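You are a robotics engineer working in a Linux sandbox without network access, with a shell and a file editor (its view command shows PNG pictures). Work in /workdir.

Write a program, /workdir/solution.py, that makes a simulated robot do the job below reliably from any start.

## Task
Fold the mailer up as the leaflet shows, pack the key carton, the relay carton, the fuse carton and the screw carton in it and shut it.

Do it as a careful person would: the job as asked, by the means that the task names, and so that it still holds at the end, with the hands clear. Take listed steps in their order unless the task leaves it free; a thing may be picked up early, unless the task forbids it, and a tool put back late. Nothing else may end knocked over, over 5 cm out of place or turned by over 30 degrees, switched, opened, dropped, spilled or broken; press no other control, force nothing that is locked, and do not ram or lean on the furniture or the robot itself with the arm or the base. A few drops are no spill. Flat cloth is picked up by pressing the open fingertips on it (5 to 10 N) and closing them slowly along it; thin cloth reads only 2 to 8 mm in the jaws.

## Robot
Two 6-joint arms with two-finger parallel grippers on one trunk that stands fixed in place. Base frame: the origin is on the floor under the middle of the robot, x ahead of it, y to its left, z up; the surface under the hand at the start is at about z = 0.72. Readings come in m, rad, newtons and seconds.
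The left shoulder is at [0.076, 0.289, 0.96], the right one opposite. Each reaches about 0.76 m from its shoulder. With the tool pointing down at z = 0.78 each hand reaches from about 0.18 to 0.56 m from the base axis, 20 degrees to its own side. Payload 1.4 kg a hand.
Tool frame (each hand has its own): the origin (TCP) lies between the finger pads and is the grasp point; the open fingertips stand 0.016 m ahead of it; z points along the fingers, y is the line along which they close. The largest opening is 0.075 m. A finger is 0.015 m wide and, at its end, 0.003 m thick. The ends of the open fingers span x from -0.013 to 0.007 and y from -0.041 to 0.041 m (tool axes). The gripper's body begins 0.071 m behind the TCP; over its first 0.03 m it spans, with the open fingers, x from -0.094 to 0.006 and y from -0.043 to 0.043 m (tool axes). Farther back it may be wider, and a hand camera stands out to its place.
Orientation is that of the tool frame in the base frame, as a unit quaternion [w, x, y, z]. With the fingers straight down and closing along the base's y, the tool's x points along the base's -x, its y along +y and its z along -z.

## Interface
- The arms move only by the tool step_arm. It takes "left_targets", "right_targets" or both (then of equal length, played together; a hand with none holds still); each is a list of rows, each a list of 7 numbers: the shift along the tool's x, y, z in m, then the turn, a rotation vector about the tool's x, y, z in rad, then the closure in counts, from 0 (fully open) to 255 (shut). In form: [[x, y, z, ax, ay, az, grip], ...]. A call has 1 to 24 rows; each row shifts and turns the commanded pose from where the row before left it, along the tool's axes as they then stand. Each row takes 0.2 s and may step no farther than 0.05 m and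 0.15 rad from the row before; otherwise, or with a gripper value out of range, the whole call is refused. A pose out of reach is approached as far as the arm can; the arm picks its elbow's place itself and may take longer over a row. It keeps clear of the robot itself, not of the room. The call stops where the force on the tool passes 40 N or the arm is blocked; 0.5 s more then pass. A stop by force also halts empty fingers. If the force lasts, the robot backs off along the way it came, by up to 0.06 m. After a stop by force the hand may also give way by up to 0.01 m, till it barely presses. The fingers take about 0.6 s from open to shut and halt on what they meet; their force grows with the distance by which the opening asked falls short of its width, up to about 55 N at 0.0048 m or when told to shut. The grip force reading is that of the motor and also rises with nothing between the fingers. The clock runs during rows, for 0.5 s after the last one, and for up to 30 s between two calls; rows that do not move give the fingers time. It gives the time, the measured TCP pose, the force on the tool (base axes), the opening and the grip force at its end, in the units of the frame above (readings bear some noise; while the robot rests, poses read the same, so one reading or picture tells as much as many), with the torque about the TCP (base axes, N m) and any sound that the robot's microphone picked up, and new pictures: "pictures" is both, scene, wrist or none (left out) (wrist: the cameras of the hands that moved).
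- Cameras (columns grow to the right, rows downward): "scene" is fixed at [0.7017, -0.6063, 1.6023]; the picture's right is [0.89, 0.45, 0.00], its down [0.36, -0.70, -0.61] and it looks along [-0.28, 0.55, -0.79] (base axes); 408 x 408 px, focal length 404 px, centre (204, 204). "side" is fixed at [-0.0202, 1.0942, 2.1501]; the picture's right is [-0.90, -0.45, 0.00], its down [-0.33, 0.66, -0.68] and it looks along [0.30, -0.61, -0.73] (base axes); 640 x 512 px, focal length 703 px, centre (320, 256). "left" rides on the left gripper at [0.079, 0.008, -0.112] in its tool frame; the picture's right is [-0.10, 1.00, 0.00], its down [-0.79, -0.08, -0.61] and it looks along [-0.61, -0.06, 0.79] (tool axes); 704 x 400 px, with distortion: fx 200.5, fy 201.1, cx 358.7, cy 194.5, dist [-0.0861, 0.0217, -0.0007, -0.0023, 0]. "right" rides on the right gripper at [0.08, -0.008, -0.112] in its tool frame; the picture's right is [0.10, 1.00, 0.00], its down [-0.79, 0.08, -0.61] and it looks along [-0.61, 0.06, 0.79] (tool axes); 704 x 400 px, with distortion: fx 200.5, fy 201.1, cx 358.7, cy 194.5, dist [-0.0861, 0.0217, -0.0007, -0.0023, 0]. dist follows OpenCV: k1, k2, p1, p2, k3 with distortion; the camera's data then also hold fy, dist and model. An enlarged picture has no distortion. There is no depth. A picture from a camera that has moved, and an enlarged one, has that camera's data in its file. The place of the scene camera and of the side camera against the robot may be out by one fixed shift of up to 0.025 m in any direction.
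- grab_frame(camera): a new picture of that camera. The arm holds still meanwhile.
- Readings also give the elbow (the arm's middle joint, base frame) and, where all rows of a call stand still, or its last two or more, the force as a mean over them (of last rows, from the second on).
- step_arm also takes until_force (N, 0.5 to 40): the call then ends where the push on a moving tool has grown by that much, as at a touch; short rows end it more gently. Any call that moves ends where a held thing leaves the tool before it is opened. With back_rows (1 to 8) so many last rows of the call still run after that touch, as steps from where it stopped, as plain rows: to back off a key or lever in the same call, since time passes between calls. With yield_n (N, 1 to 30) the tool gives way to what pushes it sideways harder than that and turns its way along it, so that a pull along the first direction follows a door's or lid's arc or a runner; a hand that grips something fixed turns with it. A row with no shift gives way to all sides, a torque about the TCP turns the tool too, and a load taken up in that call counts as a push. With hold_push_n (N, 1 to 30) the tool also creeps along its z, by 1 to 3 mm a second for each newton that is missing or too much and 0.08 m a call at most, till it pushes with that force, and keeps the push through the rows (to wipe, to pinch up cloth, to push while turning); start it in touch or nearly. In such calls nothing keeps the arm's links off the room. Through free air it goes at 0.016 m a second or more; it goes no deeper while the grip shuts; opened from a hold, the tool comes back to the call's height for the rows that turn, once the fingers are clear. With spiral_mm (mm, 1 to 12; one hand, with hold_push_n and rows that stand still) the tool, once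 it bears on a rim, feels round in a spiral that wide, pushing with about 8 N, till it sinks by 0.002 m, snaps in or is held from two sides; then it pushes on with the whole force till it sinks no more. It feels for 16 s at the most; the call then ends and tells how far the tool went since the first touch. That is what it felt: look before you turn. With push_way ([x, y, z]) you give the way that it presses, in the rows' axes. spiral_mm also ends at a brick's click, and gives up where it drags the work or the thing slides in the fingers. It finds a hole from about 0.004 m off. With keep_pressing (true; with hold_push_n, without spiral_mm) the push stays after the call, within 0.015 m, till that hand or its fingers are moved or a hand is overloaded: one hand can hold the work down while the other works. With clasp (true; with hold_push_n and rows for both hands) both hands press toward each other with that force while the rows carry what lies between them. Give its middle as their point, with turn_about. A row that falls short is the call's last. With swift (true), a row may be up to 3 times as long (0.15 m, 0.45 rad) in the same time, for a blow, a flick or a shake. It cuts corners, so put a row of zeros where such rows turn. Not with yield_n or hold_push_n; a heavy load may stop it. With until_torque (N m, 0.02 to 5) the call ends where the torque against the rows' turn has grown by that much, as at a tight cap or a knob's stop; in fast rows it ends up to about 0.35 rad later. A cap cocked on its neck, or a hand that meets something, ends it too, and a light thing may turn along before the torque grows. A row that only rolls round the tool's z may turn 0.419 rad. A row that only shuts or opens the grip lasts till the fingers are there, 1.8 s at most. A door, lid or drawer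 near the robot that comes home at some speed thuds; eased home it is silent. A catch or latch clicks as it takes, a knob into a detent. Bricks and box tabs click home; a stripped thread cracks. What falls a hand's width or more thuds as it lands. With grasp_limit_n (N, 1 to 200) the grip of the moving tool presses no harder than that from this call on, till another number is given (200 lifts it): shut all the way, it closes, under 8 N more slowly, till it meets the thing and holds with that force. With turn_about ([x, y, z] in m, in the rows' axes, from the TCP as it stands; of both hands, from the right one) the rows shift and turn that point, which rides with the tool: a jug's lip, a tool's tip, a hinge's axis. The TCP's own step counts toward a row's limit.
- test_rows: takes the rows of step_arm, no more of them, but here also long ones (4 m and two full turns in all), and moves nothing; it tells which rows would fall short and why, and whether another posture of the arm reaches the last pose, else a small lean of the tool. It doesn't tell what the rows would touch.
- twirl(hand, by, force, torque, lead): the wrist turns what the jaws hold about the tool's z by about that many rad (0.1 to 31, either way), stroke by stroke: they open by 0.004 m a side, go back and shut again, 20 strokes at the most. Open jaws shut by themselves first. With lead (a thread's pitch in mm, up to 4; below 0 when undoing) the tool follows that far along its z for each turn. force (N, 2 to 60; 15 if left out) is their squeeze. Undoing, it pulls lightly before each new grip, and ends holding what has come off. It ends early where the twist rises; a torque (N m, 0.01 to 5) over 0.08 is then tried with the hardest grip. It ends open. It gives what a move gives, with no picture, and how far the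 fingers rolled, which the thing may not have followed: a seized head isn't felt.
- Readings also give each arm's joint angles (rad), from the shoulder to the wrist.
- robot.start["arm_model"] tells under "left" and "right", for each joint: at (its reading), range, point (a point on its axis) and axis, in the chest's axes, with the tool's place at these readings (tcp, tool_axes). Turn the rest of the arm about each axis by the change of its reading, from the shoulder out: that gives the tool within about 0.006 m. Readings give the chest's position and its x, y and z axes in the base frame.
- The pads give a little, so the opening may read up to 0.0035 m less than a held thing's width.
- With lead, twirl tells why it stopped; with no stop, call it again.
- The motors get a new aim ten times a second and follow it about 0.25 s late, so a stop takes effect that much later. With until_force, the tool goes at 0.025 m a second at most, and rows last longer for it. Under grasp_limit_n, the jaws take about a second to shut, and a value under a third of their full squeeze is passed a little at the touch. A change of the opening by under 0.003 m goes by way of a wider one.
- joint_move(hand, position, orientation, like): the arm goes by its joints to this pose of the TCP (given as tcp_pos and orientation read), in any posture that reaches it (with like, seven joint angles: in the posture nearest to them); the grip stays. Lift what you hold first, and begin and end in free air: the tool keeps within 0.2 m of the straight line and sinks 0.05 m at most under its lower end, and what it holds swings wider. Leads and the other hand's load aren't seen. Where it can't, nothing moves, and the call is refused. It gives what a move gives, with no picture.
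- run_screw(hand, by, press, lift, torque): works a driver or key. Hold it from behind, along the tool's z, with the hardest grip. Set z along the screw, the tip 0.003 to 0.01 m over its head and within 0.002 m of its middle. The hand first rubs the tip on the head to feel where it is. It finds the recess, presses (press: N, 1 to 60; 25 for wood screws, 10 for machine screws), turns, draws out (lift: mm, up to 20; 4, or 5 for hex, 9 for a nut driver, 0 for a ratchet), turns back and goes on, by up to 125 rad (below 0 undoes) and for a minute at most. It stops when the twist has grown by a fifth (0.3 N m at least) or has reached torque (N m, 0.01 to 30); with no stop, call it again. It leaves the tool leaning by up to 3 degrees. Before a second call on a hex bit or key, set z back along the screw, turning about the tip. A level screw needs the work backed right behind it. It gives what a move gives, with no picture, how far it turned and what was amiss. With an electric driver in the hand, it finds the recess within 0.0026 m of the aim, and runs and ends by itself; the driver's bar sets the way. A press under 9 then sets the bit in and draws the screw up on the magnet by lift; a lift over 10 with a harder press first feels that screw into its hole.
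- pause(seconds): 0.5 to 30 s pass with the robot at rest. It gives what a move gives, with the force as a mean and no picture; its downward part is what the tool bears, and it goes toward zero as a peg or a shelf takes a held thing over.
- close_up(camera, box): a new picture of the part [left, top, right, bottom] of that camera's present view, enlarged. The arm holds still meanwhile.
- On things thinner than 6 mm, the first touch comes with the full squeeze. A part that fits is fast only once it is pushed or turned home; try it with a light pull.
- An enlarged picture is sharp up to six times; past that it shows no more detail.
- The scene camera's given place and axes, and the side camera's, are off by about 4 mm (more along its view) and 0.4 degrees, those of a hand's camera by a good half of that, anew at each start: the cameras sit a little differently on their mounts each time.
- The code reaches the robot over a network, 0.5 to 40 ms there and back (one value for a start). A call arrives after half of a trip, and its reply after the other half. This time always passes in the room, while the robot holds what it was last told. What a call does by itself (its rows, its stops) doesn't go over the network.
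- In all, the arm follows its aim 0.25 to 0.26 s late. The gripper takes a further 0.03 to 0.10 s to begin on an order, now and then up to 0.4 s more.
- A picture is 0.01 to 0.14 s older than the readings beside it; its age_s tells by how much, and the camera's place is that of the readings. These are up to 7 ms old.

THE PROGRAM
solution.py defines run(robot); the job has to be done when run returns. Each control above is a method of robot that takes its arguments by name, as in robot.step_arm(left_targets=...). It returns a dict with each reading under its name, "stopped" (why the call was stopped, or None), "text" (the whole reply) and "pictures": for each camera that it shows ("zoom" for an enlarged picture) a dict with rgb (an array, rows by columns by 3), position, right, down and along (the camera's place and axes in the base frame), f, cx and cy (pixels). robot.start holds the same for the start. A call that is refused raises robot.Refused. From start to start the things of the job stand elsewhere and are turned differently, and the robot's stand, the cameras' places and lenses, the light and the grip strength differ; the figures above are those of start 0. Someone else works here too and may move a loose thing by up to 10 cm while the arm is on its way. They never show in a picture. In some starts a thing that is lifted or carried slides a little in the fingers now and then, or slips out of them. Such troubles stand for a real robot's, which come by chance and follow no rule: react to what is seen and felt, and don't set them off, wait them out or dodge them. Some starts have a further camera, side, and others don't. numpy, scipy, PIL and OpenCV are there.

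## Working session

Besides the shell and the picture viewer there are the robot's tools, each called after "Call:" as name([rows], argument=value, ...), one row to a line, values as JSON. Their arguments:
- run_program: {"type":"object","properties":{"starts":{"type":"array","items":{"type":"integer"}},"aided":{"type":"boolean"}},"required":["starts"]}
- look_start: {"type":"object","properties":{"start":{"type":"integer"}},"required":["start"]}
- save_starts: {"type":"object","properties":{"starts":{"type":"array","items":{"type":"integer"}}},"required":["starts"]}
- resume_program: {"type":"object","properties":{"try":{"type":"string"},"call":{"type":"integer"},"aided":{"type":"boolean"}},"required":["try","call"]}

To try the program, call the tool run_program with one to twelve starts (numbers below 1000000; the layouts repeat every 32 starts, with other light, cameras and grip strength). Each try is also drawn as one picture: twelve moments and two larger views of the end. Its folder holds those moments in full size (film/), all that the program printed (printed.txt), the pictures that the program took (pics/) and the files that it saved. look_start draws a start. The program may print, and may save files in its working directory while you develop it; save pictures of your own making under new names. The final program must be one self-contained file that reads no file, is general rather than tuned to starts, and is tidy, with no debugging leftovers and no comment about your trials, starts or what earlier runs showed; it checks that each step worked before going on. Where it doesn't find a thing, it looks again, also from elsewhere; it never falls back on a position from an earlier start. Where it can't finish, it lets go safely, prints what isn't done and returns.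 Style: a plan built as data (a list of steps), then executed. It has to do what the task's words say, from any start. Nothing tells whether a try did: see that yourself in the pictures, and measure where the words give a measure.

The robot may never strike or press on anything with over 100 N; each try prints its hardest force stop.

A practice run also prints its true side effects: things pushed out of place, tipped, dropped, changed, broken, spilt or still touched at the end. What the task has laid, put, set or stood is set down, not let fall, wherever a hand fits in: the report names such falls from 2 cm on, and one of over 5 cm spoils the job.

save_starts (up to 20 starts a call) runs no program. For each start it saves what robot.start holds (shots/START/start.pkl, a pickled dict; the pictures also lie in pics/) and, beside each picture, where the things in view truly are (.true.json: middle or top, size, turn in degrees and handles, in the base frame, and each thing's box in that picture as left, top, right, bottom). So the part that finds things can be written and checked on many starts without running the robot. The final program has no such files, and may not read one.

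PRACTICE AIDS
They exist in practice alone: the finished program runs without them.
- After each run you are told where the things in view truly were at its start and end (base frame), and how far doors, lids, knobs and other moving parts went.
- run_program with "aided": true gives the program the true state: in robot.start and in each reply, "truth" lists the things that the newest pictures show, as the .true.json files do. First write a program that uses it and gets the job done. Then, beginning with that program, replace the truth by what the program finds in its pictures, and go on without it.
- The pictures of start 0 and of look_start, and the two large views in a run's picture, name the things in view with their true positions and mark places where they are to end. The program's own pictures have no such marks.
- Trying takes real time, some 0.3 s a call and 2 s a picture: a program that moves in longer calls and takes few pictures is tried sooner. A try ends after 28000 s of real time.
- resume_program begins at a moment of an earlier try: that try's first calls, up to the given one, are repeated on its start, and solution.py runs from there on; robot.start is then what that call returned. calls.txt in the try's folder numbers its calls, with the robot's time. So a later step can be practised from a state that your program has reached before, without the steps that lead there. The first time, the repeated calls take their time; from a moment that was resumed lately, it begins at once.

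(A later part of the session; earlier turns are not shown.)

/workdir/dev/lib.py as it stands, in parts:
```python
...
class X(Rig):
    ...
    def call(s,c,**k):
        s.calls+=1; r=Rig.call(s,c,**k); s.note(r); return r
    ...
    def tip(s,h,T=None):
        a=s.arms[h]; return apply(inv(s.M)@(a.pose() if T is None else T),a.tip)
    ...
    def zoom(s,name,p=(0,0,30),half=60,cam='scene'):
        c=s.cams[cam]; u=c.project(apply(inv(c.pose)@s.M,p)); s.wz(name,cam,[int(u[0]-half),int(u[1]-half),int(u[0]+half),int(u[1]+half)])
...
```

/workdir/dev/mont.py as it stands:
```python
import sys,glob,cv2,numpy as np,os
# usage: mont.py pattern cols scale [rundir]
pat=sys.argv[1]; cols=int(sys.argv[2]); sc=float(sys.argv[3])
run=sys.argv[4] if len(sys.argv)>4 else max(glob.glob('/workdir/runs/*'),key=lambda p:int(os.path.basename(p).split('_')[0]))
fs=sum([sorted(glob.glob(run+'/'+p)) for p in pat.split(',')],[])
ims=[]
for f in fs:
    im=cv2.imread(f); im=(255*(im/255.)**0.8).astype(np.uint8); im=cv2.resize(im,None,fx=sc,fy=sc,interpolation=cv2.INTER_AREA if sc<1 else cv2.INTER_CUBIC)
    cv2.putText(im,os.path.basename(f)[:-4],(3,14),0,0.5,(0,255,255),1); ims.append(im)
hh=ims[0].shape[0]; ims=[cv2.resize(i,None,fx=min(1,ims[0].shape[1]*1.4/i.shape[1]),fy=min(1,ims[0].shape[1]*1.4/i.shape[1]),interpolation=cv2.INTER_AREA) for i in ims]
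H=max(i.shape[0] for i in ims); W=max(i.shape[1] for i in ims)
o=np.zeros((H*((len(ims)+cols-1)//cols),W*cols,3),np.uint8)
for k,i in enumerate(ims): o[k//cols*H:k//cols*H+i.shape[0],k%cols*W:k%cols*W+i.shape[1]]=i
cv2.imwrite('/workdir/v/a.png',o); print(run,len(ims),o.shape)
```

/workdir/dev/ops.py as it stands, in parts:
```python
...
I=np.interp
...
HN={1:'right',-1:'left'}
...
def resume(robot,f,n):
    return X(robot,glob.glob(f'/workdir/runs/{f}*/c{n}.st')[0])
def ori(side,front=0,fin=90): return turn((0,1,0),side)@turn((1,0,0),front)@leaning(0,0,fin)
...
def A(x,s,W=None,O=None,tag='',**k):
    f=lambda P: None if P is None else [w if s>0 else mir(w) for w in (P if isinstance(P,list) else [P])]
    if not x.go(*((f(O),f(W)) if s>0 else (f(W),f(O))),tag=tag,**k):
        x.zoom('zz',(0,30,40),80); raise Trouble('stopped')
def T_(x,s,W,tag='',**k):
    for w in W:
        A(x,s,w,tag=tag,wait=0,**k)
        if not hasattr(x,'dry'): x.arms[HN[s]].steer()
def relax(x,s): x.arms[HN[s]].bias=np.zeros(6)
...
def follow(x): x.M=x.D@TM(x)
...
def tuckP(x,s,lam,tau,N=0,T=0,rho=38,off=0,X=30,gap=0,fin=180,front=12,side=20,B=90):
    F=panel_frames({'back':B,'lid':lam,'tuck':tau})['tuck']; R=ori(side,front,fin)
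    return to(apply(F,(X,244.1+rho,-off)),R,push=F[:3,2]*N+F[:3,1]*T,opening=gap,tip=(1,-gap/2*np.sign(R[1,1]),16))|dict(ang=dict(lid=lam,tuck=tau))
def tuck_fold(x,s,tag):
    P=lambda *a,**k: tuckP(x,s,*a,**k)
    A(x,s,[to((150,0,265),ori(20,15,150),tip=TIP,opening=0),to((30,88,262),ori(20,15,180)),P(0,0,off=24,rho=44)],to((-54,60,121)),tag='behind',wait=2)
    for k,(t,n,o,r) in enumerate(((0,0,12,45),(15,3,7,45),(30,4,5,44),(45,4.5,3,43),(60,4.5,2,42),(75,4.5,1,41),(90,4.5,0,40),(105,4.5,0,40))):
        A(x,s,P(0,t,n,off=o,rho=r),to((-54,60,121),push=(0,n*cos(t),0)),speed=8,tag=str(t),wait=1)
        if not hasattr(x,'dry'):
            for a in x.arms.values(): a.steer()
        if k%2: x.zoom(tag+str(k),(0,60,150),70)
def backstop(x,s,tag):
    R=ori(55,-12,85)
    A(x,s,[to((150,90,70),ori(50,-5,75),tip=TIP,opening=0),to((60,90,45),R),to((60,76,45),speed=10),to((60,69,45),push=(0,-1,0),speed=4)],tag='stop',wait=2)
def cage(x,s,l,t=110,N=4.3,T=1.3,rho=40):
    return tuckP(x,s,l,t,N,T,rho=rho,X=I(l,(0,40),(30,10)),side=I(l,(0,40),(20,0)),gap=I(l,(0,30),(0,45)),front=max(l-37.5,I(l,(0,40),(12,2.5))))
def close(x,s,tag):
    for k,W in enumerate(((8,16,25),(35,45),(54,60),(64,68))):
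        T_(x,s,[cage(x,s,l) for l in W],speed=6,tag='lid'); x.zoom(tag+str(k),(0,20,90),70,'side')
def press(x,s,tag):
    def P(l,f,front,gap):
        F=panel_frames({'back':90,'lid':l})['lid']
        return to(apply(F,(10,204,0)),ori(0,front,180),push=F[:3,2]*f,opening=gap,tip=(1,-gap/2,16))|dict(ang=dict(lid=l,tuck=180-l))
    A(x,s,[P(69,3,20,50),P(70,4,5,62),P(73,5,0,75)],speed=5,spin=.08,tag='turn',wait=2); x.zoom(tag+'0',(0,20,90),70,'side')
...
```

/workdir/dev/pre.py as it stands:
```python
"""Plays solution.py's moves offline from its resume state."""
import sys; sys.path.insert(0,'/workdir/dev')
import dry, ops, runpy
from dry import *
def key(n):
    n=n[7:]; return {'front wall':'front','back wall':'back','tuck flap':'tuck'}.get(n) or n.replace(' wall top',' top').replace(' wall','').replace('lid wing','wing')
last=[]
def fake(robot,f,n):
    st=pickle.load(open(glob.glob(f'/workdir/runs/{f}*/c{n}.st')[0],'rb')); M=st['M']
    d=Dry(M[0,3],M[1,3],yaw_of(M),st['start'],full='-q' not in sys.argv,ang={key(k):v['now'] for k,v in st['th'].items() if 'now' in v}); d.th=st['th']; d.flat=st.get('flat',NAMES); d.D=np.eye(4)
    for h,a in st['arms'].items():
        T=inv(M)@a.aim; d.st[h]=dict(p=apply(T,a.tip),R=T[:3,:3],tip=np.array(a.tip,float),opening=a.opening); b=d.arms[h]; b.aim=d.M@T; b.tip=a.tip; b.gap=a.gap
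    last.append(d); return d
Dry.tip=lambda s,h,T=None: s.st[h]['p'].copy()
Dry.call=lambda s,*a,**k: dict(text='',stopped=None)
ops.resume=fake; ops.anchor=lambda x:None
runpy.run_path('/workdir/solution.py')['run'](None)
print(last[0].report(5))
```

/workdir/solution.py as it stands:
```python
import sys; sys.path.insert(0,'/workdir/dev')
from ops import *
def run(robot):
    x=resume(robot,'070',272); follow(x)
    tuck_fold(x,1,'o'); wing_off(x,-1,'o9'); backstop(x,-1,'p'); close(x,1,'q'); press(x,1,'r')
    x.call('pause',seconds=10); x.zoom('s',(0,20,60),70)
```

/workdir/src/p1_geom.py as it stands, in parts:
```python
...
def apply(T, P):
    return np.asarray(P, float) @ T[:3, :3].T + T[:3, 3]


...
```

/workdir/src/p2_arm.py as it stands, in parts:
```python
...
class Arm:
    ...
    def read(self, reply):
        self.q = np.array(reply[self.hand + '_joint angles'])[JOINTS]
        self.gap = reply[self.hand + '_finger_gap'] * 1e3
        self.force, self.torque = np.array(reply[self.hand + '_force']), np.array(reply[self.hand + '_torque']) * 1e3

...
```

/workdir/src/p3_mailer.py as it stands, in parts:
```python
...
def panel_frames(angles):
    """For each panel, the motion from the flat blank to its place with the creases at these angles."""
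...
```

```bash
cd /workdir; cat > dev/show.sh <<'E'
#!/bin/bash
cd /workdir; n=$(ls runs | sort -n | tail -1 | cut -d_ -f1)
for r in runs/${n}_*; do echo "== $r"; sed -E 's/[lr](iw|ow|wt|be|fe)=(8[6-9]|9[0-3]) ?//g' $r/log.txt; grep -A12 Traceback $r/printed.txt | tail -8; done
[ -n "$1" ] && python3 dev/mont.py "$1" ${2:-3} ${3:-0.7} $(ls -d runs/${n}_start${4}* | head -1)
exit 0
E
dev/show.sh '[noqrsz]*.png' 5 0.8
```

```text
== runs/071_start28
#273 behind L[-55,59,120] e[-1,-1,-1] F[0,2,-2] gap6.9 R[28,84,228] e[-2,-3,0] F[-1,0,1] 
#274 0 L[-55,59,120] e[-1,-1,-1] F[0,2,0] gap6.9 R[31,73,226] e[1,-2,-3] F[-1,2,0] 
#275 15 L[-54,62,121] e[0,2,0] F[0,-2,-1] gap6.9 R[31,53,227] e[1,-5,-3] F[0,5,1] 
    o1 B=90 F=90 llw=172 lid=2 rlw=95 tuck=11 M[0,2,2],1,1
#277 30 L[-54,61,121] e[0,1,0] F[-1,-3,-1] gap6.9 R[31,46,225] e[1,1,-1] F[0,5,2] 
#278 45 L[-54,60,121] e[0,0,0] F[-1,-4,-2] gap7.0 R[30,41,224] e[0,7,6] F[0,6,4] 
    o3 B=90 F=90 llw=172 lid=3 rlw=95 tuck=22 M[-2,0,2],-0,0
#280 60 L[-55,58,121] e[-1,-2,0] F[-2,-4,-1] gap7.0 R[29,39,219] e[-1,12,11] F[1,3,5] 
#281 75 L[-55,57,119] e[-1,-3,-2] F[-2,-3,-2] gap7.0 R[26,42,212] e[-4,19,15] F[1,7,8] 
    o5 B=90 F=90 llw=172 lid=3 rlw=95 tuck=28 M[-2,-1,2],1,0
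#283 90 L[-55,57,119] e[-1,-3,-2] F[-2,-5,-1] gap7.0 R[22,45,200] e[-8,23,15] F[2,4,9] 
#284 105 L[-54,56,120] e[0,-4,-1] F[-2,-3,0] gap7.0 R[20,47,194] e[-10,25,19] F[0,5,12] 
    o7 B=90 llw=172 lid=3 rlw=95 tuck=33 M[-2,-2,1],1,0
#286 off L[-158,27,170] e[2,6,5] F[0,-1,0] 
    o93 B=91 llw=103 lid=16 rlw=95 tuck=13 M[1,-35,3],-20,1
#288 stop L[-55,64,49] e[5,-5,4] F[0,-1,0] 
#289 lid R[43,-40,135] e[17,-49,-30] F[2,0,1] 
#290 lid R[25,-19,145] e[3,-14,-12] F[2,-3,0] 
#291 lid R[14,-14,146] e[-4,4,0] F[2,-1,1] 
    q0 B=91 llw=103 lid=12 rlw=95 tuck=14 M[-2,-60,13],-27,11
#293 lid R[7,-23,134] e[-5,9,4] F[1,0,1] 
#294 lid R[3,-33,120] e[-7,8,7] F[-2,1,2] 
    q1 B=91 llw=103 lid=29 rlw=95 tuck=14 M[-3,-60,16],-27,14
#296 lid R[8,-36,104] e[-2,12,7] F[-2,3,2] 
#297 lid R[11,-48,88] e[1,2,3] F[-1,2,2] 
    q2 B=91 llw=103 lid=54 rlw=95 tuck=14 M[-1,-87,2],-25,0
#299 lid R[11,-49,86] e[1,3,8] F[-1,1,5] 
#300 lid R[9,-49,77] e[-1,3,8] F[-3,-1,6] 
    q3 B=91 F=90 llw=103 lid=74 rlw=95 M[-1,-87,1],-25,0
#302 turn R[10,-33,73] e[0,-19,-16] F[2,4,5] 
    r0 B=91 F=90 llw=103 lid=80 rlw=95 tuck=4 M[-2,-88,1],-25,0
#304 press R[7,-31,68] e[-3,-12,3] F[-2,0,17] 
    r1 B=91 F=90 llw=103 lid=86 rlw=95 tuck=-9 M[-2,-88,2],-24,0
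#307 up L[-144,94,124] e[6,4,4] F[0,-1,-1] R[27,-25,139] e[-3,-5,-1] F[-1,0,-1] 
    r2 B=91 F=90 llw=103 lid=51 rlw=95 tuck=-2 M[-1,-87,1],-24,0
    s B=91 F=90 llw=103 lid=51 rlw=95 tuck=-2 M[-1,-87,1],-24,0
runs/071_start28 13 (1095, 2280, 3)
```

```bash
cd /workdir; python3 dev/mont.py 'o[1357].png' 4 1.0 runs/071_start28; grep -n "right_force\|right_torque\|left_force\|left_torque" runs/071_start28/full.txt | sed -n 1,52p | cut -d: -f2- | paste - - - - | sed 's/left_//g; s/right_//g'
```

```text
runs/071_start28 4 (408, 1632, 3)
force: [1.8, 0.3, -2.1]	torque: [-0.01, 0.03, -0.06]	force: [-0.2, 0.5, 0.8]	torque: [0.01, 0.01, 0.0]
force: [1.6, 0.5, -0.4]	torque: [-0.01, 0.02, -0.1]	force: [2.4, 1.3, 0.4]	torque: [0.01, 0.04, 0.0]
force: [-1.6, 0.1, -1.4]	torque: [0.03, -0.19, -0.24]	force: [4.6, 0.1, 1.5]	torque: [0.06, 0.06, 0.04]
force: [-2.9, 0.6, -1.3]	torque: [0.01, -0.33, -0.3]	force: [4.7, 0.2, 2.4]	torque: [0.03, 0.0, 0.05]
force: [-3.7, 0.5, -2.0]	torque: [-0.04, -0.36, -0.38]	force: [5.7, 0.0, 4.3]	torque: [0.01, -0.01, 0.05]
force: [-3.6, 1.6, -0.8]	torque: [-0.08, -0.44, -0.35]	force: [3.3, -1.0, 5.3]	torque: [-0.02, -0.06, 0.02]
force: [-3.0, 2.1, -2.4]	torque: [0.04, -0.57, -0.24]	force: [6.6, -0.9, 8.1]	torque: [-0.02, -0.04, 0.02]
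force: [-5.0, 2.3, -0.9]	torque: [0.17, -0.52, -0.27]	force: [4.0, -1.5, 8.9]	torque: [-0.07, 0.0, 0.03]
force: [-3.0, 1.7, 0.4]	torque: [0.28, -0.58, -0.27]	force: [5.0, 0.4, 12.0]	torque: [-0.08, 0.06, -0.02]
force: [-0.8, 0.3, 0.0]	torque: [0.07, -0.01, 0.02]	force: [1.1, 0.7, 1.6]	torque: [0.0, -0.02, 0.0]
force: [-1.3, 0.2, 0.4]	torque: [0.02, -0.02, -0.02]	force: [1.1, 0.1, 2.1]	torque: [0.06, 0.01, 0.0]
force: [-1.0, -0.4, -0.2]	torque: [0.04, 0.0, 0.0]	force: [-0.1, -2.4, 1.4]	torque: [0.07, 0.05, 0.02]
force: [-1.1, -0.2, 0.9]	torque: [0.01, 0.0, 0.0]	force: [-2.6, -1.7, -0.1]	torque: [0.01, 0.03, -0.02]
```

View /workdir/v/a.png

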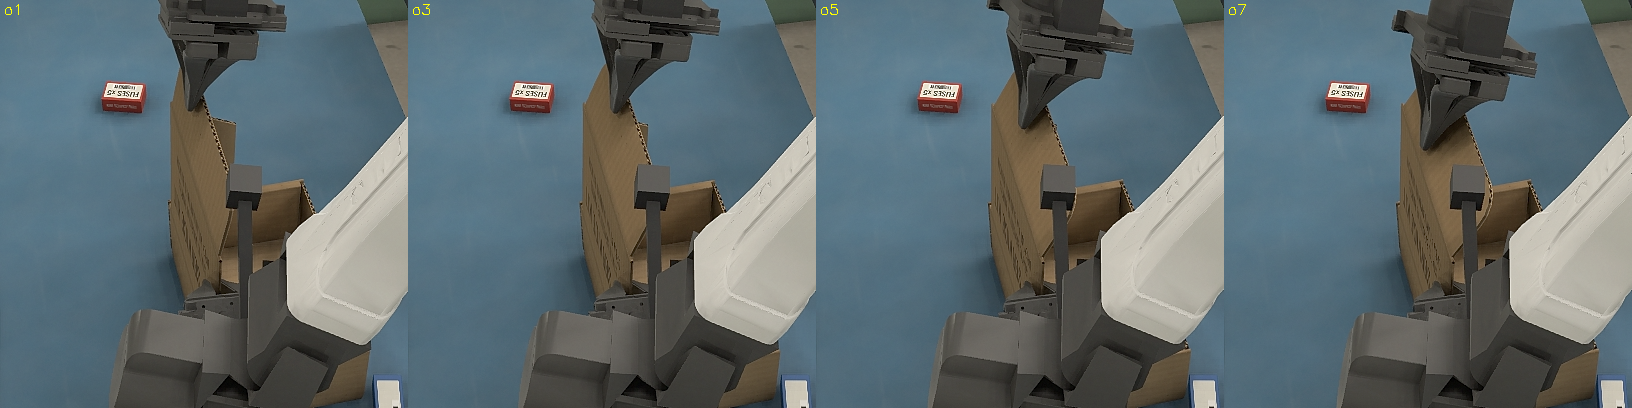

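```bash
cd /workdir; python3 - <<'E'
s=open('dev/ops.py').read(); i=s.index('def tuck_fold'); j=s.index('def backstop'); k=s.index('def cage'); l=s.index('def close')
s=s[:i]+'''def tuck_fold(x,s,tag,gap=54,goal=104):
    hold=np.array((-54,60,121.))
    def P(a,r,f=0,way=0,h=(61.5,182.6)):
        return to((30,h[0]-r*sin(a),h[1]+r*cos(a)),ori(I(a,(0,90),(20,10)),I(a,(0,90),(12,5)),180),push=(0,-f*cos(way),-f*sin(way)),opening=gap,tip=(1,gap/2,16))|dict(ang=dict(tuck=max(0,a+3)))
    A(x,s,[to((150,0,265),ori(20,15,150),tip=TIP,opening=gap),P(-12,84),P(-24,48)],to(hold),tag='behind',wait=2)
    a,f,rho=-15,4,43
    for k in range(16):
        A(x,s,P(min(a+14,goal+2),rho,f,a+8),to(hold,push=(0,f*cos(a+8),0)),speed=8,tag=f'{a:.0f},{f},{rho:.0f}',wait=2)
        p=x.tip(HN[s]); dy,dz=61.5+2*(x.tip(HN[-s])[1]-60)-p[1],p[2]-182.6; last,a=a,np.degrees(np.arctan2(dy,dz))
        if k%3==2: x.zoom(tag+'%02d'%k,(0,60,150),70)
        if a>goal-2: break
        f=min(f+(a-last<7),9); rho=np.clip(rho+.6*(42-np.hypot(dy,dz)),36,56)
    x.zoom(tag+'20',(0,60,150),70); x.f=f
    A(x,s,cage(x,s,0),to(hold),speed=6,tag='cage',wait=2); x.zoom(tag+'21',(0,60,150),70)
'''+s[j:k]+'''def cage(x,s,l,t=110,N=5,L=2,rho=40):
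    front=max(0,l-32); d=l-front; gap=rho*(cos(d+t-90)+sin(d+t-90)*sin(d)/cos(d))+3
    w=tuckP(x,s,l,t,N,0,rho=rho,X=I(l,(0,40),(30,10)),side=I(l,(0,40),(10,0)),gap=gap,front=front)
    w['push']=w['push']+L*np.array((0,-cos(l),-sin(l))); return w
'''+s[l:]
s=s.replace("apply(F,(10,204,0))","apply(F,(10,202,0))")
open('dev/ops.py','w').write(s)
E
python3 dev/pre.py | tail -30
```

```text
83,4,42.0 | L room 0.16 f:lid=-0 f:lw=-1 | R room 0.42 | hands=28
97,4,42.0 | L room 0.16 f:lid=-0 f:lw=-1 | R room 0.44 | hands=30
cage.0 | L room 0.16 f:lid=0 f:lw=-1 | R room 0.32 f:lid=1 f:tuck=1 | hands=30
off.0 | L room 0.17 | R room 0.32 f:lid=1 f:tuck=1 | hands=33
off.1 | L room 0.19 | R room 0.32 f:lid=1 f:tuck=1 | hands=39
off.2 | L room 0.23 | R room 0.32 f:lid=1 f:tuck=1 | hands=48
off.3 | L room 0.28 | R room 0.32 f:lid=1 f:tuck=1 | hands=62
off.4 | L room 0.35 | R room 0.32 f:lid=1 f:tuck=1 | hands=76
off.5 | L room 0.60 | R room 0.32 f:lid=1 f:tuck=1 | hands=134
stop.0 | L room 0.58 | R room 0.32 f:lid=1 f:tuck=1 | hands=164
stop.1 | L room 0.49 | R room 0.32 f:lid=1 f:tuck=1 | hands=130
stop.2 | L room 0.56 | R room 0.32 f:lid=1 f:tuck=1 | hands=124
stop.3 | L room 0.56 f:B=3 | R room 0.32 f:lid=1 f:tuck=1 | hands=122
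lid.0 | L room 0.56 f:B=3 | R room 0.34 f:lid=1 | hands=120
lid.0 | L room 0.56 f:B=3 | R room 0.36 f:lid=1 | hands=111
lid.0 | L room 0.56 f:B=3 | R room 0.38 f:lid=0 | hands=98
lid.0 | L room 0.56 f:B=3 | R room 0.46 f:lid=0 | hands=87
lid.0 | L room 0.56 f:B=3 | R room 0.69 f:lid=0 | hands=76
lid.0 | L room 0.56 f:B=3 | R room 0.91 f:lid=0 | hands=73
lid.0 | L room 0.56 f:B=3 | R room 1.06 f:lid=0 | hands=72
lid.0 | L room 0.56 f:B=3 | R room 1.06 f:lid=0 | hands=71
lid.0 | L room 0.56 f:B=3 | R room 0.99 f:lid=0 | hands=71
turn.0 | L room 0.56 f:B=3 | R room 0.95 | hands=67
turn.1 | L room 0.56 f:B=3 | R room 0.67 | hands=64
turn.2 | L room 0.56 f:B=3 | R room 0.59 | hands=63
press.0 | L room 0.56 f:B=3 | R room 0.62 | hands=62
press.1 | L room 0.56 f:B=3 | R room 0.65 | hands=62
press.2 | L room 0.56 f:B=3 | R room 0.67 | hands=62
up.1 | L room 0.09(j3) | R room 0.47 | hands=142
[(np.float64(0.09), 'up', 'l', 1, ''), (np.float64(0.16), '-1,4,42', 'l', 0, ''), (np.float64(0.16), '-15,4,43', 'l', 0, ''), (np.float64(0.16), '13,4,42', 'l', 0, ''), (np.float64(0.16), '27,4,42', 'l', 0, '')]
```

Call:
resume_program(try="070_start28", call=272, aided=true)

```text
start 28: the program ran to its end; ended at 496 s after 41 calls; force stops 0; side effects: kit box flap is still touched; picture: runs/072_start28/film.png
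truly, at the start (base frame, m): mailer middle [0.373, -0.12, 0.721], turned -91.0 degrees; key carton middle [0.305, 0.154, 0.728], turned -101.0 degrees; mailer inside top [0.377, -0.12, 0.723], turned -91.0 degrees; relay carton middle [0.5, 0.094, 0.73], turned -6.0 degrees; fuse carton middle [0.466, -0.332, 0.728], turned -17.0 degrees; screw carton middle [0.334, -0.416, 0.728], turned -169.0 degrees; mailer left front ear middle [0.283, 0.009, 0.721], turned to -0.0 degrees (shut 90.0, open 0.0); mailer left outer wall middle [0.375, 0.015, 0.721], turned to 0.0 degrees (shut 90.0, open 0.0); mailer left wall top middle [0.376, 0.05, 0.721], turned to 0.0 degrees (shut 90.0, open 0.0); mailer right front ear middle [0.28, -0.246, 0.721], turned to -0.0 degrees (shut 90.0, open 0.0); mailer front wall middle [0.28, -0.119, 0.721], turned to 0.0 degrees (shut 90.0, open 0.0); mailer right outer wall middle [0.371, -0.255, 0.721], turned to 0.0 degrees (shut 90.0, open 0.0); mailer left inner wall middle [0.376, 0.084, 0.721], turned to 0.0 degrees (shut 90.0, open 0.0); mailer right wall top middle [0.371, -0.29, 0.721], turned to 0.0 degrees (shut 90.0, open 0.0); mailer right inner wall middle [0.37, -0.324, 0.721], turned to 0.0 degrees (shut 90.0, open 0.0); mailer right back ear middle [0.463, -0.249, 0.721], turned to 0.0 degrees (shut 90.0, open 0.0)
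truly, at the end (base frame, m): mailer middle [0.314, -0.005, 0.722], turned -87.0 degrees; key carton middle [0.277, 0.162, 0.728], turned -124.0 degrees; mailer inside top [0.318, -0.005, 0.724], turned -87.0 degrees; relay carton middle [0.5, 0.094, 0.73], turned -6.0 degrees; fuse carton middle [0.466, -0.332, 0.728], turned -17.0 degrees; screw carton middle [0.334, -0.416, 0.728], turned -170.0 degrees; mailer tuck flap middle [0.307, -0.006, 0.901], turned to 62.8 degrees (shut 90.0, open 0.0); mailer lid middle [0.355, -0.003, 0.841], turned to 19.2 degrees (shut 90.0, open 0.0); mailer right lid wing middle [0.338, -0.094, 0.834], turned to 95.2 degrees (shut 90.0, open 0.0); mailer right wall top middle [0.321, -0.105, 0.785], turned to 91.6 degrees (shut 90.0, open 0.0); mailer left lid wing middle [0.328, 0.082, 0.834], turned to 103.1 degrees (shut 90.0, open 0.0); mailer back wall middle [0.375, -0.002, 0.753], turned to 91.2 degrees (shut 90.0, open 0.0); mailer right inner wall middle [0.32, -0.101, 0.754], turned to 87.7 degrees (shut 90.0, open 0.0); mailer front wall middle [0.253, -0.009, 0.754], turned to 89.9 degrees (shut 90.0, open 0.0); mailer right outer wall middle [0.321, -0.109, 0.754], turned to 89.6 degrees (shut 90.0, open 0.0); mailer right back ear middle [0.354, -0.103, 0.751], turned to 89.6 degrees (shut 90.0, open 0.0)
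truly, parts that move: mailer left front ear turns from 90 (shut) to 0 (open) degrees: -0 at the start, -0 to -0 on the way, -0 at the end; mailer left outer wall turns from 90 (shut) to 0 (open) degrees: 0 at the start, 0 to 89.6 on the way, 89.6 at the end; mailer left wall top turns from 90 (shut) to 0 (open) degrees: 0 at the start, 0 to 91.1 on the way, 90.9 at the end; mailer right front ear turns from 90 (shut) to 0 (open) degrees: -0 at the start, -0 to -0 on the way, -0 at the end; mailer front wall turns from 90 (shut) to 0 (open) degrees: 0 at the start, 0 to 89.9 on the way, 89.9 at the end; mailer right outer wall turns from 90 (shut) to 0 (open) degrees: 0 at the start, 0 to 89.6 on the way, 89.6 at the end; mailer left inner wall turns from 90 (shut) to 0 (open) degrees: 0 at the start, 0 to 88.4 on the way, 88.4 at the end; mailer right wall top turns from 90 (shut) to 0 (open) degrees: 0 at the start, 0 to 91.8 on the way, 91.6 at the end
```

```bash
cd /workdir; dev/show.sh '[noqrsz]*.png' 5 0.7
```

```text
== runs/072_start28
#273 behind L[-55,59,120] e[-1,-1,-1] F[0,2,-2] gap6.9 R[30,78,225] e[0,-3,-1] F[-1,2,1] 
#274 -15,4,43 L[-56,65,122] e[-2,5,1] F[-1,-3,-2] gap6.9 R[30,54,224] e[0,-8,-2] F[-1,5,2] 
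#275 24,4,41 L[-55,62,121] e[-1,2,0] F[0,-3,-2] gap7.0 R[31,42,220] e[1,6,5] F[0,6,3] 
#276 33,4,40 L[-55,62,120] e[-1,2,-1] F[0,-2,-3] gap7.0 R[31,41,218] e[1,9,9] F[1,4,6] 
    o02 B=90 F=90 llw=172 lid=6 rlw=95 tuck=16 M[-3,4,2],-1,0
#278 35,5,39 L[-55,62,119] e[-1,2,-2] F[-1,-4,-3] gap7.0 R[31,39,217] e[1,7,9] F[1,3,6] 
#279 37,6,38 L[-56,62,120] e[-2,2,-1] F[-1,-4,-3] gap7.0 R[31,37,217] e[1,5,10] F[1,3,8] 
#280 41,7,36 L[-56,60,119] e[-2,0,-2] F[-1,-6,-3] gap7.0 R[30,32,213] e[0,0,9] F[1,3,7] 
    o05 B=90 F=90 llw=172 lid=7 rlw=95 tuck=31 M[-3,5,2],-1,0
#282 45,8,36 L[-55,62,120] e[-1,2,-1] F[0,-5,-3] gap7.0 R[30,21,201] e[0,-9,0] F[1,4,6] 
#283 68,8,36 L[-55,61,119] e[-1,1,-2] F[0,-1,-1] gap7.0 R[29,20,181] e[-1,-6,-7] F[-1,1,6] 
#284 93,8,36 L[-55,60,119] e[-1,0,-2] F[0,2,0] gap7.0 R[30,27,166] e[0,0,-6] F[0,0,7] 
    o08 B=90 F=90 llw=172 lid=6 rlw=95 tuck=121 M[-3,4,1],-0,0
    o20 B=90 F=90 llw=172 lid=6 rlw=95 tuck=121 M[-3,4,1],-0,0
#287 cage L[-55,61,120] e[-1,1,-1] F[-1,1,-1] gap7.0 R[31,19,166] e[1,-4,-6] F[1,-2,3] 
    o21 B=90 llw=172 lid=5 rlw=95 tuck=114 M[-2,4,1],1,0
#289 off L[-161,19,164] e[-1,-2,-2] F[0,0,-1] 
    o93 B=90 llw=104 lid=6 rlw=95 tuck=112 M[-2,4,1],1,0
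#291 stop L[-60,69,44] e[0,0,-1] F[-1,2,0] 
#292 lid R[29,6,159] e[3,-3,-6] F[-2,4,4] 
#293 lid R[28,3,157] e[6,8,0] F[0,2,4] 
#294 lid R[18,-4,148] e[0,15,2] F[0,0,5] gap53.0 
    q0 B=91 llw=103 lid=2 rlw=95 tuck=115 M[-8,-12,1],1,0
#296 lid R[12,-12,148] e[0,19,17] F[3,2,8] gap52.6 
#297 lid R[11,-28,135] e[1,14,22] F[4,-1,11] gap52.6 
    q1 B=91 llw=103 lid=16 rlw=95 tuck=115 M[-11,-16,3],-1,1
#299 lid R[13,-37,121] e[3,11,25] F[5,-3,16] gap52.6 
#300 lid R[14,-34,110] e[4,16,25] F[3,-2,13] gap52.6 
    q2 B=91 F=90 llw=103 lid=40 rlw=95 tuck=115 M[-10,-13,9],-0,7
#302 lid R[13,-33,102] e[3,19,25] F[4,-1,12] gap52.6 
#303 lid R[13,-33,92] e[3,19,23] F[4,-1,12] gap52.6 
    q3 B=91 F=90 llw=103 lid=57 rlw=95 tuck=115 M[-11,-12,17],-0,15
#305 turn R[5,14,116] e[-5,26,28] F[1,3,15] 
    r0 B=91 F=90 llw=103 lid=28 rlw=95 tuck=88 M[-13,-19,1],-0,0
#307 press R[5,23,95] e[-5,39,31] F[4,1,19] 
    r1 B=91 F=90 llw=103 lid=31 rlw=95 tuck=108 M[-13,-19,1],-0,0
#310 up L[-150,88,119] e[0,-2,-1] F[0,0,-1] R[28,-23,139] e[-2,-3,-1] F[0,-1,-2] 
    r2 B=91 F=90 llw=103 lid=19 rlw=95 tuck=63 M[-2,-66,2],1,0
    s B=91 F=90 llw=103 lid=19 rlw=95 tuck=63 M[-2,-66,2],1,1
runs/072_start28 14 (960, 2000, 3)
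```

```bash
cd /workdir; python3 dev/mont.py '[oq][0-2]*.png' 5 0.8 runs/072_start28
```

```text
runs/072_start28 8 (730, 2280, 3)
```

View /workdir/v/a.png

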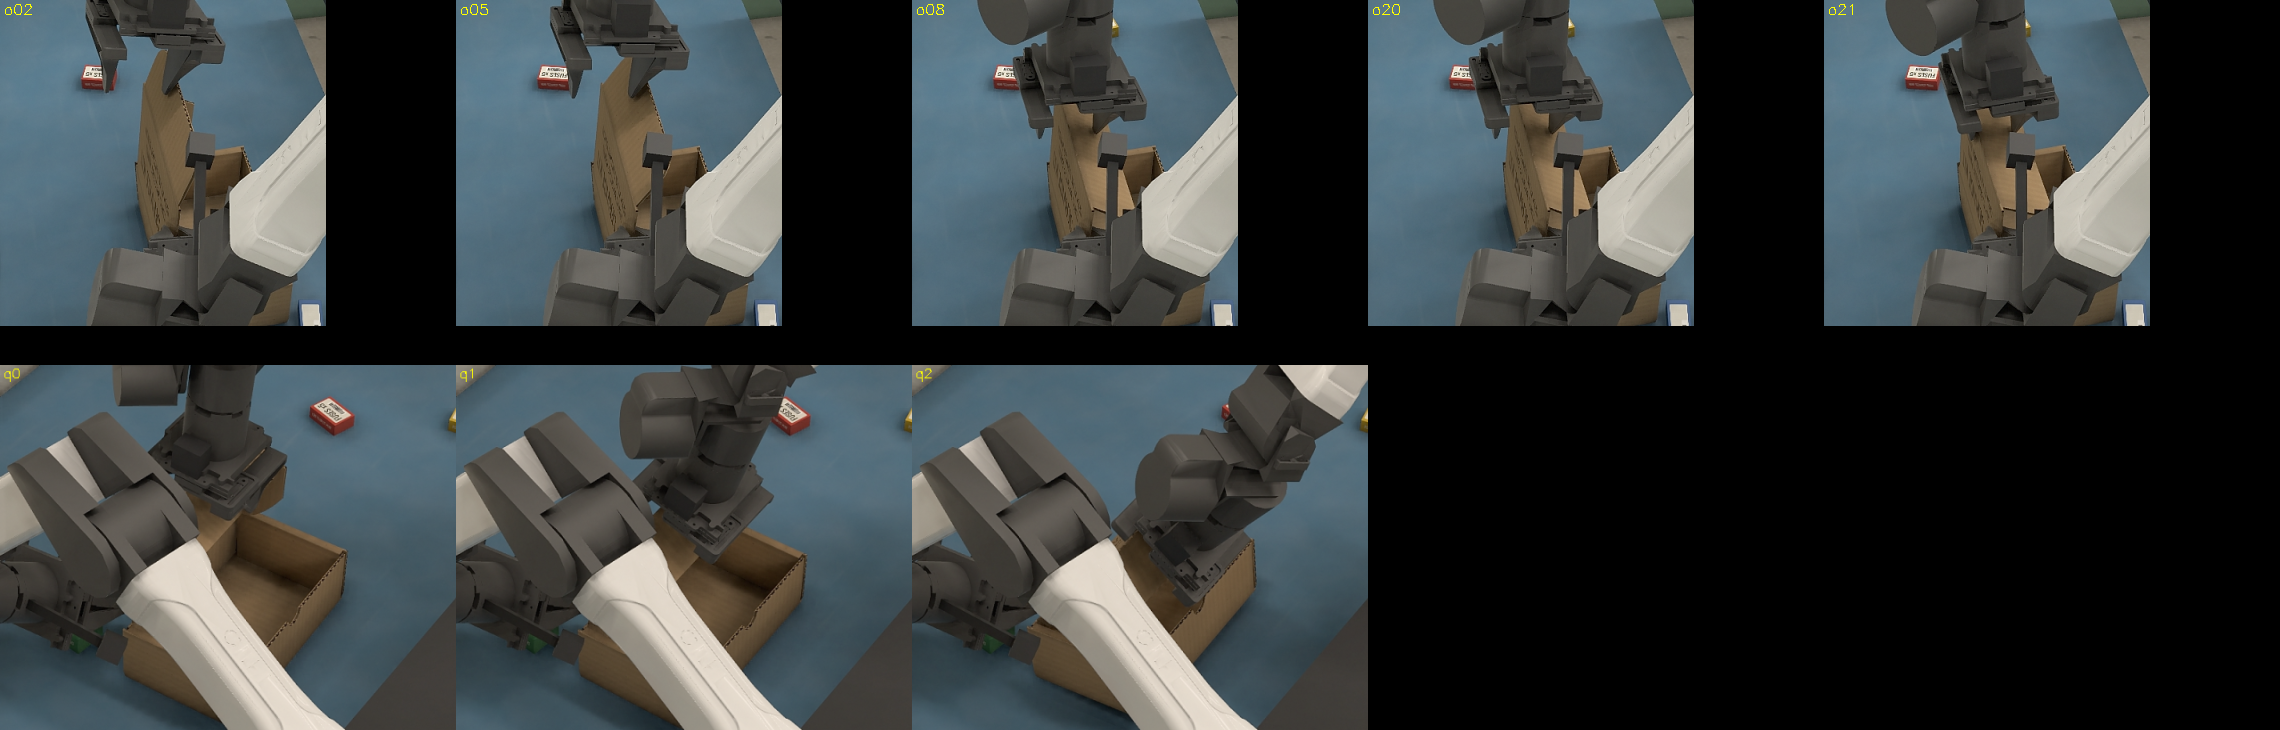

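```bash
cd /workdir; python3 - <<'E'
s=open('dev/ops.py').read(); k=s.index('def cage')
s=s[:k]+'''def pin(x,s,tag,F=15):
    R=ori(42,0,10); P=lambda z,f=0,X=101,**k: to((X,-5,z),R,push=(0,0,-f),tip=(3,0,16),opening=0,**k)
    A(x,s,[P(100,X=150),P(80,speed=15),P(72,speed=6)],tag='over',wait=3); T_(x,s,[P(72)],tag='steer')
    A(x,s,[P(67,2,speed=3),P(66,F)],tag='pin',wait=3)
def cage(x,s,l,t=112,N=5,L=2,rho=35,X=35):
    front=max(0,l-32); d=l-front; gap=rho*(cos(d+t-90)+sin(d+t-90)*sin(d)/cos(d))+3
    w=tuckP(x,s,l,t,N,0,rho=rho,X=X,side=I(l,(0,40),(10,0)),gap=gap,front=front)
    w['push']=w['push']+L*np.array((0,-cos(l),-sin(l))); return w
def polar(p): d=p[1:]-(61.5,62.9); return np.hypot(*d),np.degrees(np.arctan2(-d[0],d[1]))
def close(x,s,tag,goal=70):
    r0,a0=polar(cage(x,s,0)['p']); N,L=4,2; l=0
    for k in range(20):
        A(x,s,cage(x,s,min(l+9,goal),N=N,L=L),speed=5,tag=f'l{l:.0f} N{N:.1f} L{L:.1f}',wait=2)
        r,a=polar(x.tip(HN[s])); last,l=l,a-a0; N=np.clip(N+.25*(r-r0),1,9); L=np.clip(L+.6*(l-last<min(5,goal-last-2))-.6*(l-last>11),0,6)
        if k%2==1 or l>50: x.zoom(tag+'%02d'%k,(0,20,90),70)
        if l>goal-2: break
def press(x,s,tag):
    def P(l,f,front,gap):
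        F=panel_frames({'back':90,'lid':l})['lid']
        return to(apply(F,(35,206,0)),ori(0,front,180),push=F[:3,2]*f,opening=gap,tip=(1,-gap/2,16))|dict(ang=dict(lid=l,tuck=180-l))
    A(x,s,[P(71,3,22,48),P(72,4,8,60),P(74,5,0,72)],speed=5,spin=.08,tag='turn',wait=2); x.zoom(tag+'0',(0,20,90),70)
    relax(x,s); A(x,s,[P(80,6,0,75),P(87,7,0,75),P(91,12,0,75)],speed=5,tag='press',wait=3); x.zoom(tag+'1',(0,20,90),70)
    A(x,s,[P(88,0,0,75),to((90,-20,140),speed=12)],[to((-101,-5,68)),to((-150,-5,120),speed=12)],speed=5,tag='up',wait=3); x.zoom(tag+'2',(0,20,60),70)
'''
open('dev/ops.py','w').write(s)
E
cat > solution.py <<'E'
import sys; sys.path.insert(0,'/workdir/dev')
from ops import *
def run(robot):
    x=resume(robot,'072',290); follow(x)
    pin(x,-1,'p'); close(x,1,'q'); press(x,1,'r')
    x.call('pause',seconds=10); x.zoom('s',(0,20,60),70)
E
python3 dev/pre.py | tail -30
```

```text
l0 N4.0 L2.0.0 | L room 0.41 | R room 0.34 f:lid=1 | hands=53
l9 N4.0 L2.0.0 | L room 0.41 | R room 0.38 f:lid=1 | hands=45
l18 N3.9 L2.0.0 | L room 0.41 | R room 0.41 f:lid=1 | hands=42
l26 N3.9 L2.0.0 | L room 0.41 | R room 0.51 f:lid=1 | hands=39
l35 N3.7 L2.0.0 | L room 0.41 | R room 0.72 f:lid=1 | hands=38
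l44 N3.6 L2.0.0 | L room 0.41 | R room 0.95 f:lid=1 | hands=40
l52 N3.4 L2.0.0 | L room 0.41 | R room 1.08 f:lid=1 | hands=45
l61 N3.1 L2.0.0 | L room 0.41 | R room 0.94 f:lid=1 | hands=54
press.2 | L room 0.41 | R room 0.74 | hands=22
up.0 | L room 0.41 | R room 0.72 | hands=23
[(np.float64(0.34), 'l0 N4.0 L2.0', 'r', 0, ''), (np.float64(0.38), 'l9 N4.0 L2.0', 'r', 0, ''), (np.float64(0.41), 'l18 N3.9 L2.0', 'r', 0, ''), (np.float64(0.41), 'over', 'l', 1, ''), (np.float64(0.41), 'over', 'l', 2, '')]
```

Call:
resume_program(try="072_start28", call=290, aided=true)

```text
start 28: the program ran to its end; ended at 501 s after 27 calls; force stops 0; side effects: none; picture: runs/073_start28/film.png
truly, at the start (base frame, m): mailer middle [0.373, -0.12, 0.721], turned -91.0 degrees; key carton middle [0.305, 0.154, 0.728], turned -101.0 degrees; mailer inside top [0.377, -0.12, 0.723], turned -91.0 degrees; relay carton middle [0.5, 0.094, 0.73], turned -6.0 degrees; fuse carton middle [0.466, -0.332, 0.728], turned -17.0 degrees; screw carton middle [0.334, -0.416, 0.728], turned -169.0 degrees; mailer left front ear middle [0.283, 0.009, 0.721], turned to -0.0 degrees (shut 90.0, open 0.0); mailer left outer wall middle [0.375, 0.015, 0.721], turned to 0.0 degrees (shut 90.0, open 0.0); mailer left wall top middle [0.376, 0.05, 0.721], turned to 0.0 degrees (shut 90.0, open 0.0); mailer right front ear middle [0.28, -0.246, 0.721], turned to -0.0 degrees (shut 90.0, open 0.0); mailer front wall middle [0.28, -0.119, 0.721], turned to 0.0 degrees (shut 90.0, open 0.0); mailer right outer wall middle [0.371, -0.255, 0.721], turned to 0.0 degrees (shut 90.0, open 0.0); mailer left inner wall middle [0.376, 0.084, 0.721], turned to 0.0 degrees (shut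 90.0, open 0.0); mailer right wall top middle [0.371, -0.29, 0.721], turned to 0.0 degrees (shut 90.0, open 0.0); mailer right inner wall middle [0.37, -0.324, 0.721], turned to 0.0 degrees (shut 90.0, open 0.0); mailer right back ear middle [0.463, -0.249, 0.721], turned to 0.0 degrees (shut 90.0, open 0.0)
truly, at the end (base frame, m): mailer middle [0.383, -0.004, 0.721], turned -88.0 degrees; key carton middle [0.305, 0.154, 0.728], turned -101.0 degrees; mailer inside top [0.387, -0.003, 0.723], turned -88.0 degrees; relay carton middle [0.5, 0.094, 0.73], turned -6.0 degrees; fuse carton middle [0.466, -0.332, 0.728], turned -17.0 degrees; screw carton middle [0.334, -0.416, 0.728], turned -170.0 degrees; mailer left wall top middle [0.379, 0.097, 0.784], turned to 90.9 degrees (shut 90.0, open 0.0); mailer right wall top middle [0.387, -0.104, 0.784], turned to 91.5 degrees (shut 90.0, open 0.0); mailer left outer wall middle [0.379, 0.1, 0.753], turned to 89.6 degrees (shut 90.0, open 0.0); mailer left inner wall middle [0.379, 0.093, 0.753], turned to 88.4 degrees (shut 90.0, open 0.0); mailer left lid wing middle [0.38, 0.083, 0.759], turned to 103.0 degrees (shut 90.0, open 0.0); mailer right lid wing middle [0.387, -0.093, 0.759], turned to 95.2 degrees (shut 90.0, open 0.0); mailer right inner wall middle [0.387, -0.1, 0.753], turned to 87.9 degrees (shut 90.0, open 0.0); mailer right outer wall middle [0.388, -0.107, 0.753], turned to 89.6 degrees (shut 90.0, open 0.0); mailer lid middle [0.383, -0.003, 0.782], turned to 91.0 degrees (shut 90.0, open 0.0); mailer front wall middle [0.321, -0.006, 0.753], turned to 89.1 degrees (shut 90.0, open 0.0)
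truly, parts that move: mailer left front ear turns from 90 (shut) to 0 (open) degrees: -0 at the start, -0 to -0 on the way, -0 at the end; mailer left outer wall turns from 90 (shut) to 0 (open) degrees: 0 at the start, 0 to 90.2 on the way, 89.6 at the end; mailer left wall top turns from 90 (shut) to 0 (open) degrees: 0 at the start, 0 to 91.1 on the way, 90.9 at the end; mailer right front ear turns from 90 (shut) to 0 (open) degrees: -0 at the start, -0 to -0 on the way, -0 at the end; mailer front wall turns from 90 (shut) to 0 (open) degrees: 0 at the start, 0 to 89.9 on the way, 89.1 at the end; mailer right outer wall turns from 90 (shut) to 0 (open) degrees: 0 at the start, 0 to 89.6 on the way, 89.6 at the end; mailer left inner wall turns from 90 (shut) to 0 (open) degrees: 0 at the start, 0 to 88.4 on the way, 88.4 at the end; mailer right wall top turns from 90 (shut) to 0 (open) degrees: 0 at the start, 0 to 91.8 on the way, 91.5 at the end
```

```bash
cd /workdir; dev/show.sh '[noqrsz]*.png' 5 0.7
```

```text
== runs/073_start28
#291 over L[-101,-8,71] e[0,-3,-1] F[0,1,0] 
#292 steer L[-101,-8,71] e[0,-3,-1] F[-1,0,0] 
#293 pin L[-103,-8,63] e[-2,-3,-3] F[-1,0,18] 
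#294 l0 N4.0 L2.0 R[29,13,165] e[-6,0,0] F[-1,1,4] 
#295 l9 N3.9 L2.0 R[29,6,162] e[-6,9,5] F[-2,1,6] 
    q01 B=91 F=90 llw=104 lid=10 rlw=95 tuck=115 M[-3,-1,1],1,0
#297 l12 N3.7 L2.6 R[29,-1,158] e[-6,8,5] F[-1,1,4] 
#298 l17 N3.6 L3.2 R[29,-8,154] e[-6,6,6] F[-1,2,5] 
    q03 B=91 F=90 llw=103 lid=17 rlw=95 tuck=114 M[-3,-1,1],1,0
#300 l21 N3.7 L3.8 R[31,-19,143] e[-4,1,2] F[2,2,2] gap47.3 
#301 l28 N3.7 L3.8 R[33,-32,130] e[-2,-1,0] F[1,1,0] 
    q05 F=90 llw=103 lid=36 rlw=95 tuck=115 M[-2,-2,1],-0,0
#303 l38 N3.8 L3.8 R[31,-42,113] e[-4,-2,-1] F[-2,1,3] 
#304 l47 N4.1 L3.8 R[33,-47,96] e[-2,-1,-1] F[-1,0,2] 
    q07 F=90 llw=103 lid=55 rlw=95 tuck=115 M[-2,-2,1],-0,0
#306 l56 N3.9 L3.8 R[33,-53,79] e[-2,-3,0] F[0,-2,3] 
    q08 F=90 llw=103 lid=67 rlw=95 tuck=108 M[-2,-1,1],-0,0
#308 l65 N4.4 L3.8 R[34,-54,69] e[-1,-3,-1] F[0,-3,3] 
    q09 F=90 llw=103 lid=72 rlw=95 tuck=107 M[-2,-1,1],-0,0
#310 turn R[33,-20,80] e[-2,-4,-8] F[1,0,2] 
    r0 F=90 llw=103 lid=78 rlw=95 tuck=99 M[-2,-1,1],-0,0
#312 press R[29,-21,64] e[-6,-1,0] F[-1,0,13] 
    r1 F=89 llw=103 lid=91 rlw=95 tuck=89 M[-2,-1,1],-0,0
#314 up L[-152,-5,120] e[-2,0,0] F[-1,0,0] R[90,-23,139] e[0,-3,-1] F[-1,1,0] 
    r2 F=89 llw=103 lid=91 rlw=95 M[-1,-2,1],-0,0
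    s F=89 llw=103 lid=91 rlw=95 M[-1,-2,1],-0,0
runs/073_start28 10 (572, 1430, 3)
```

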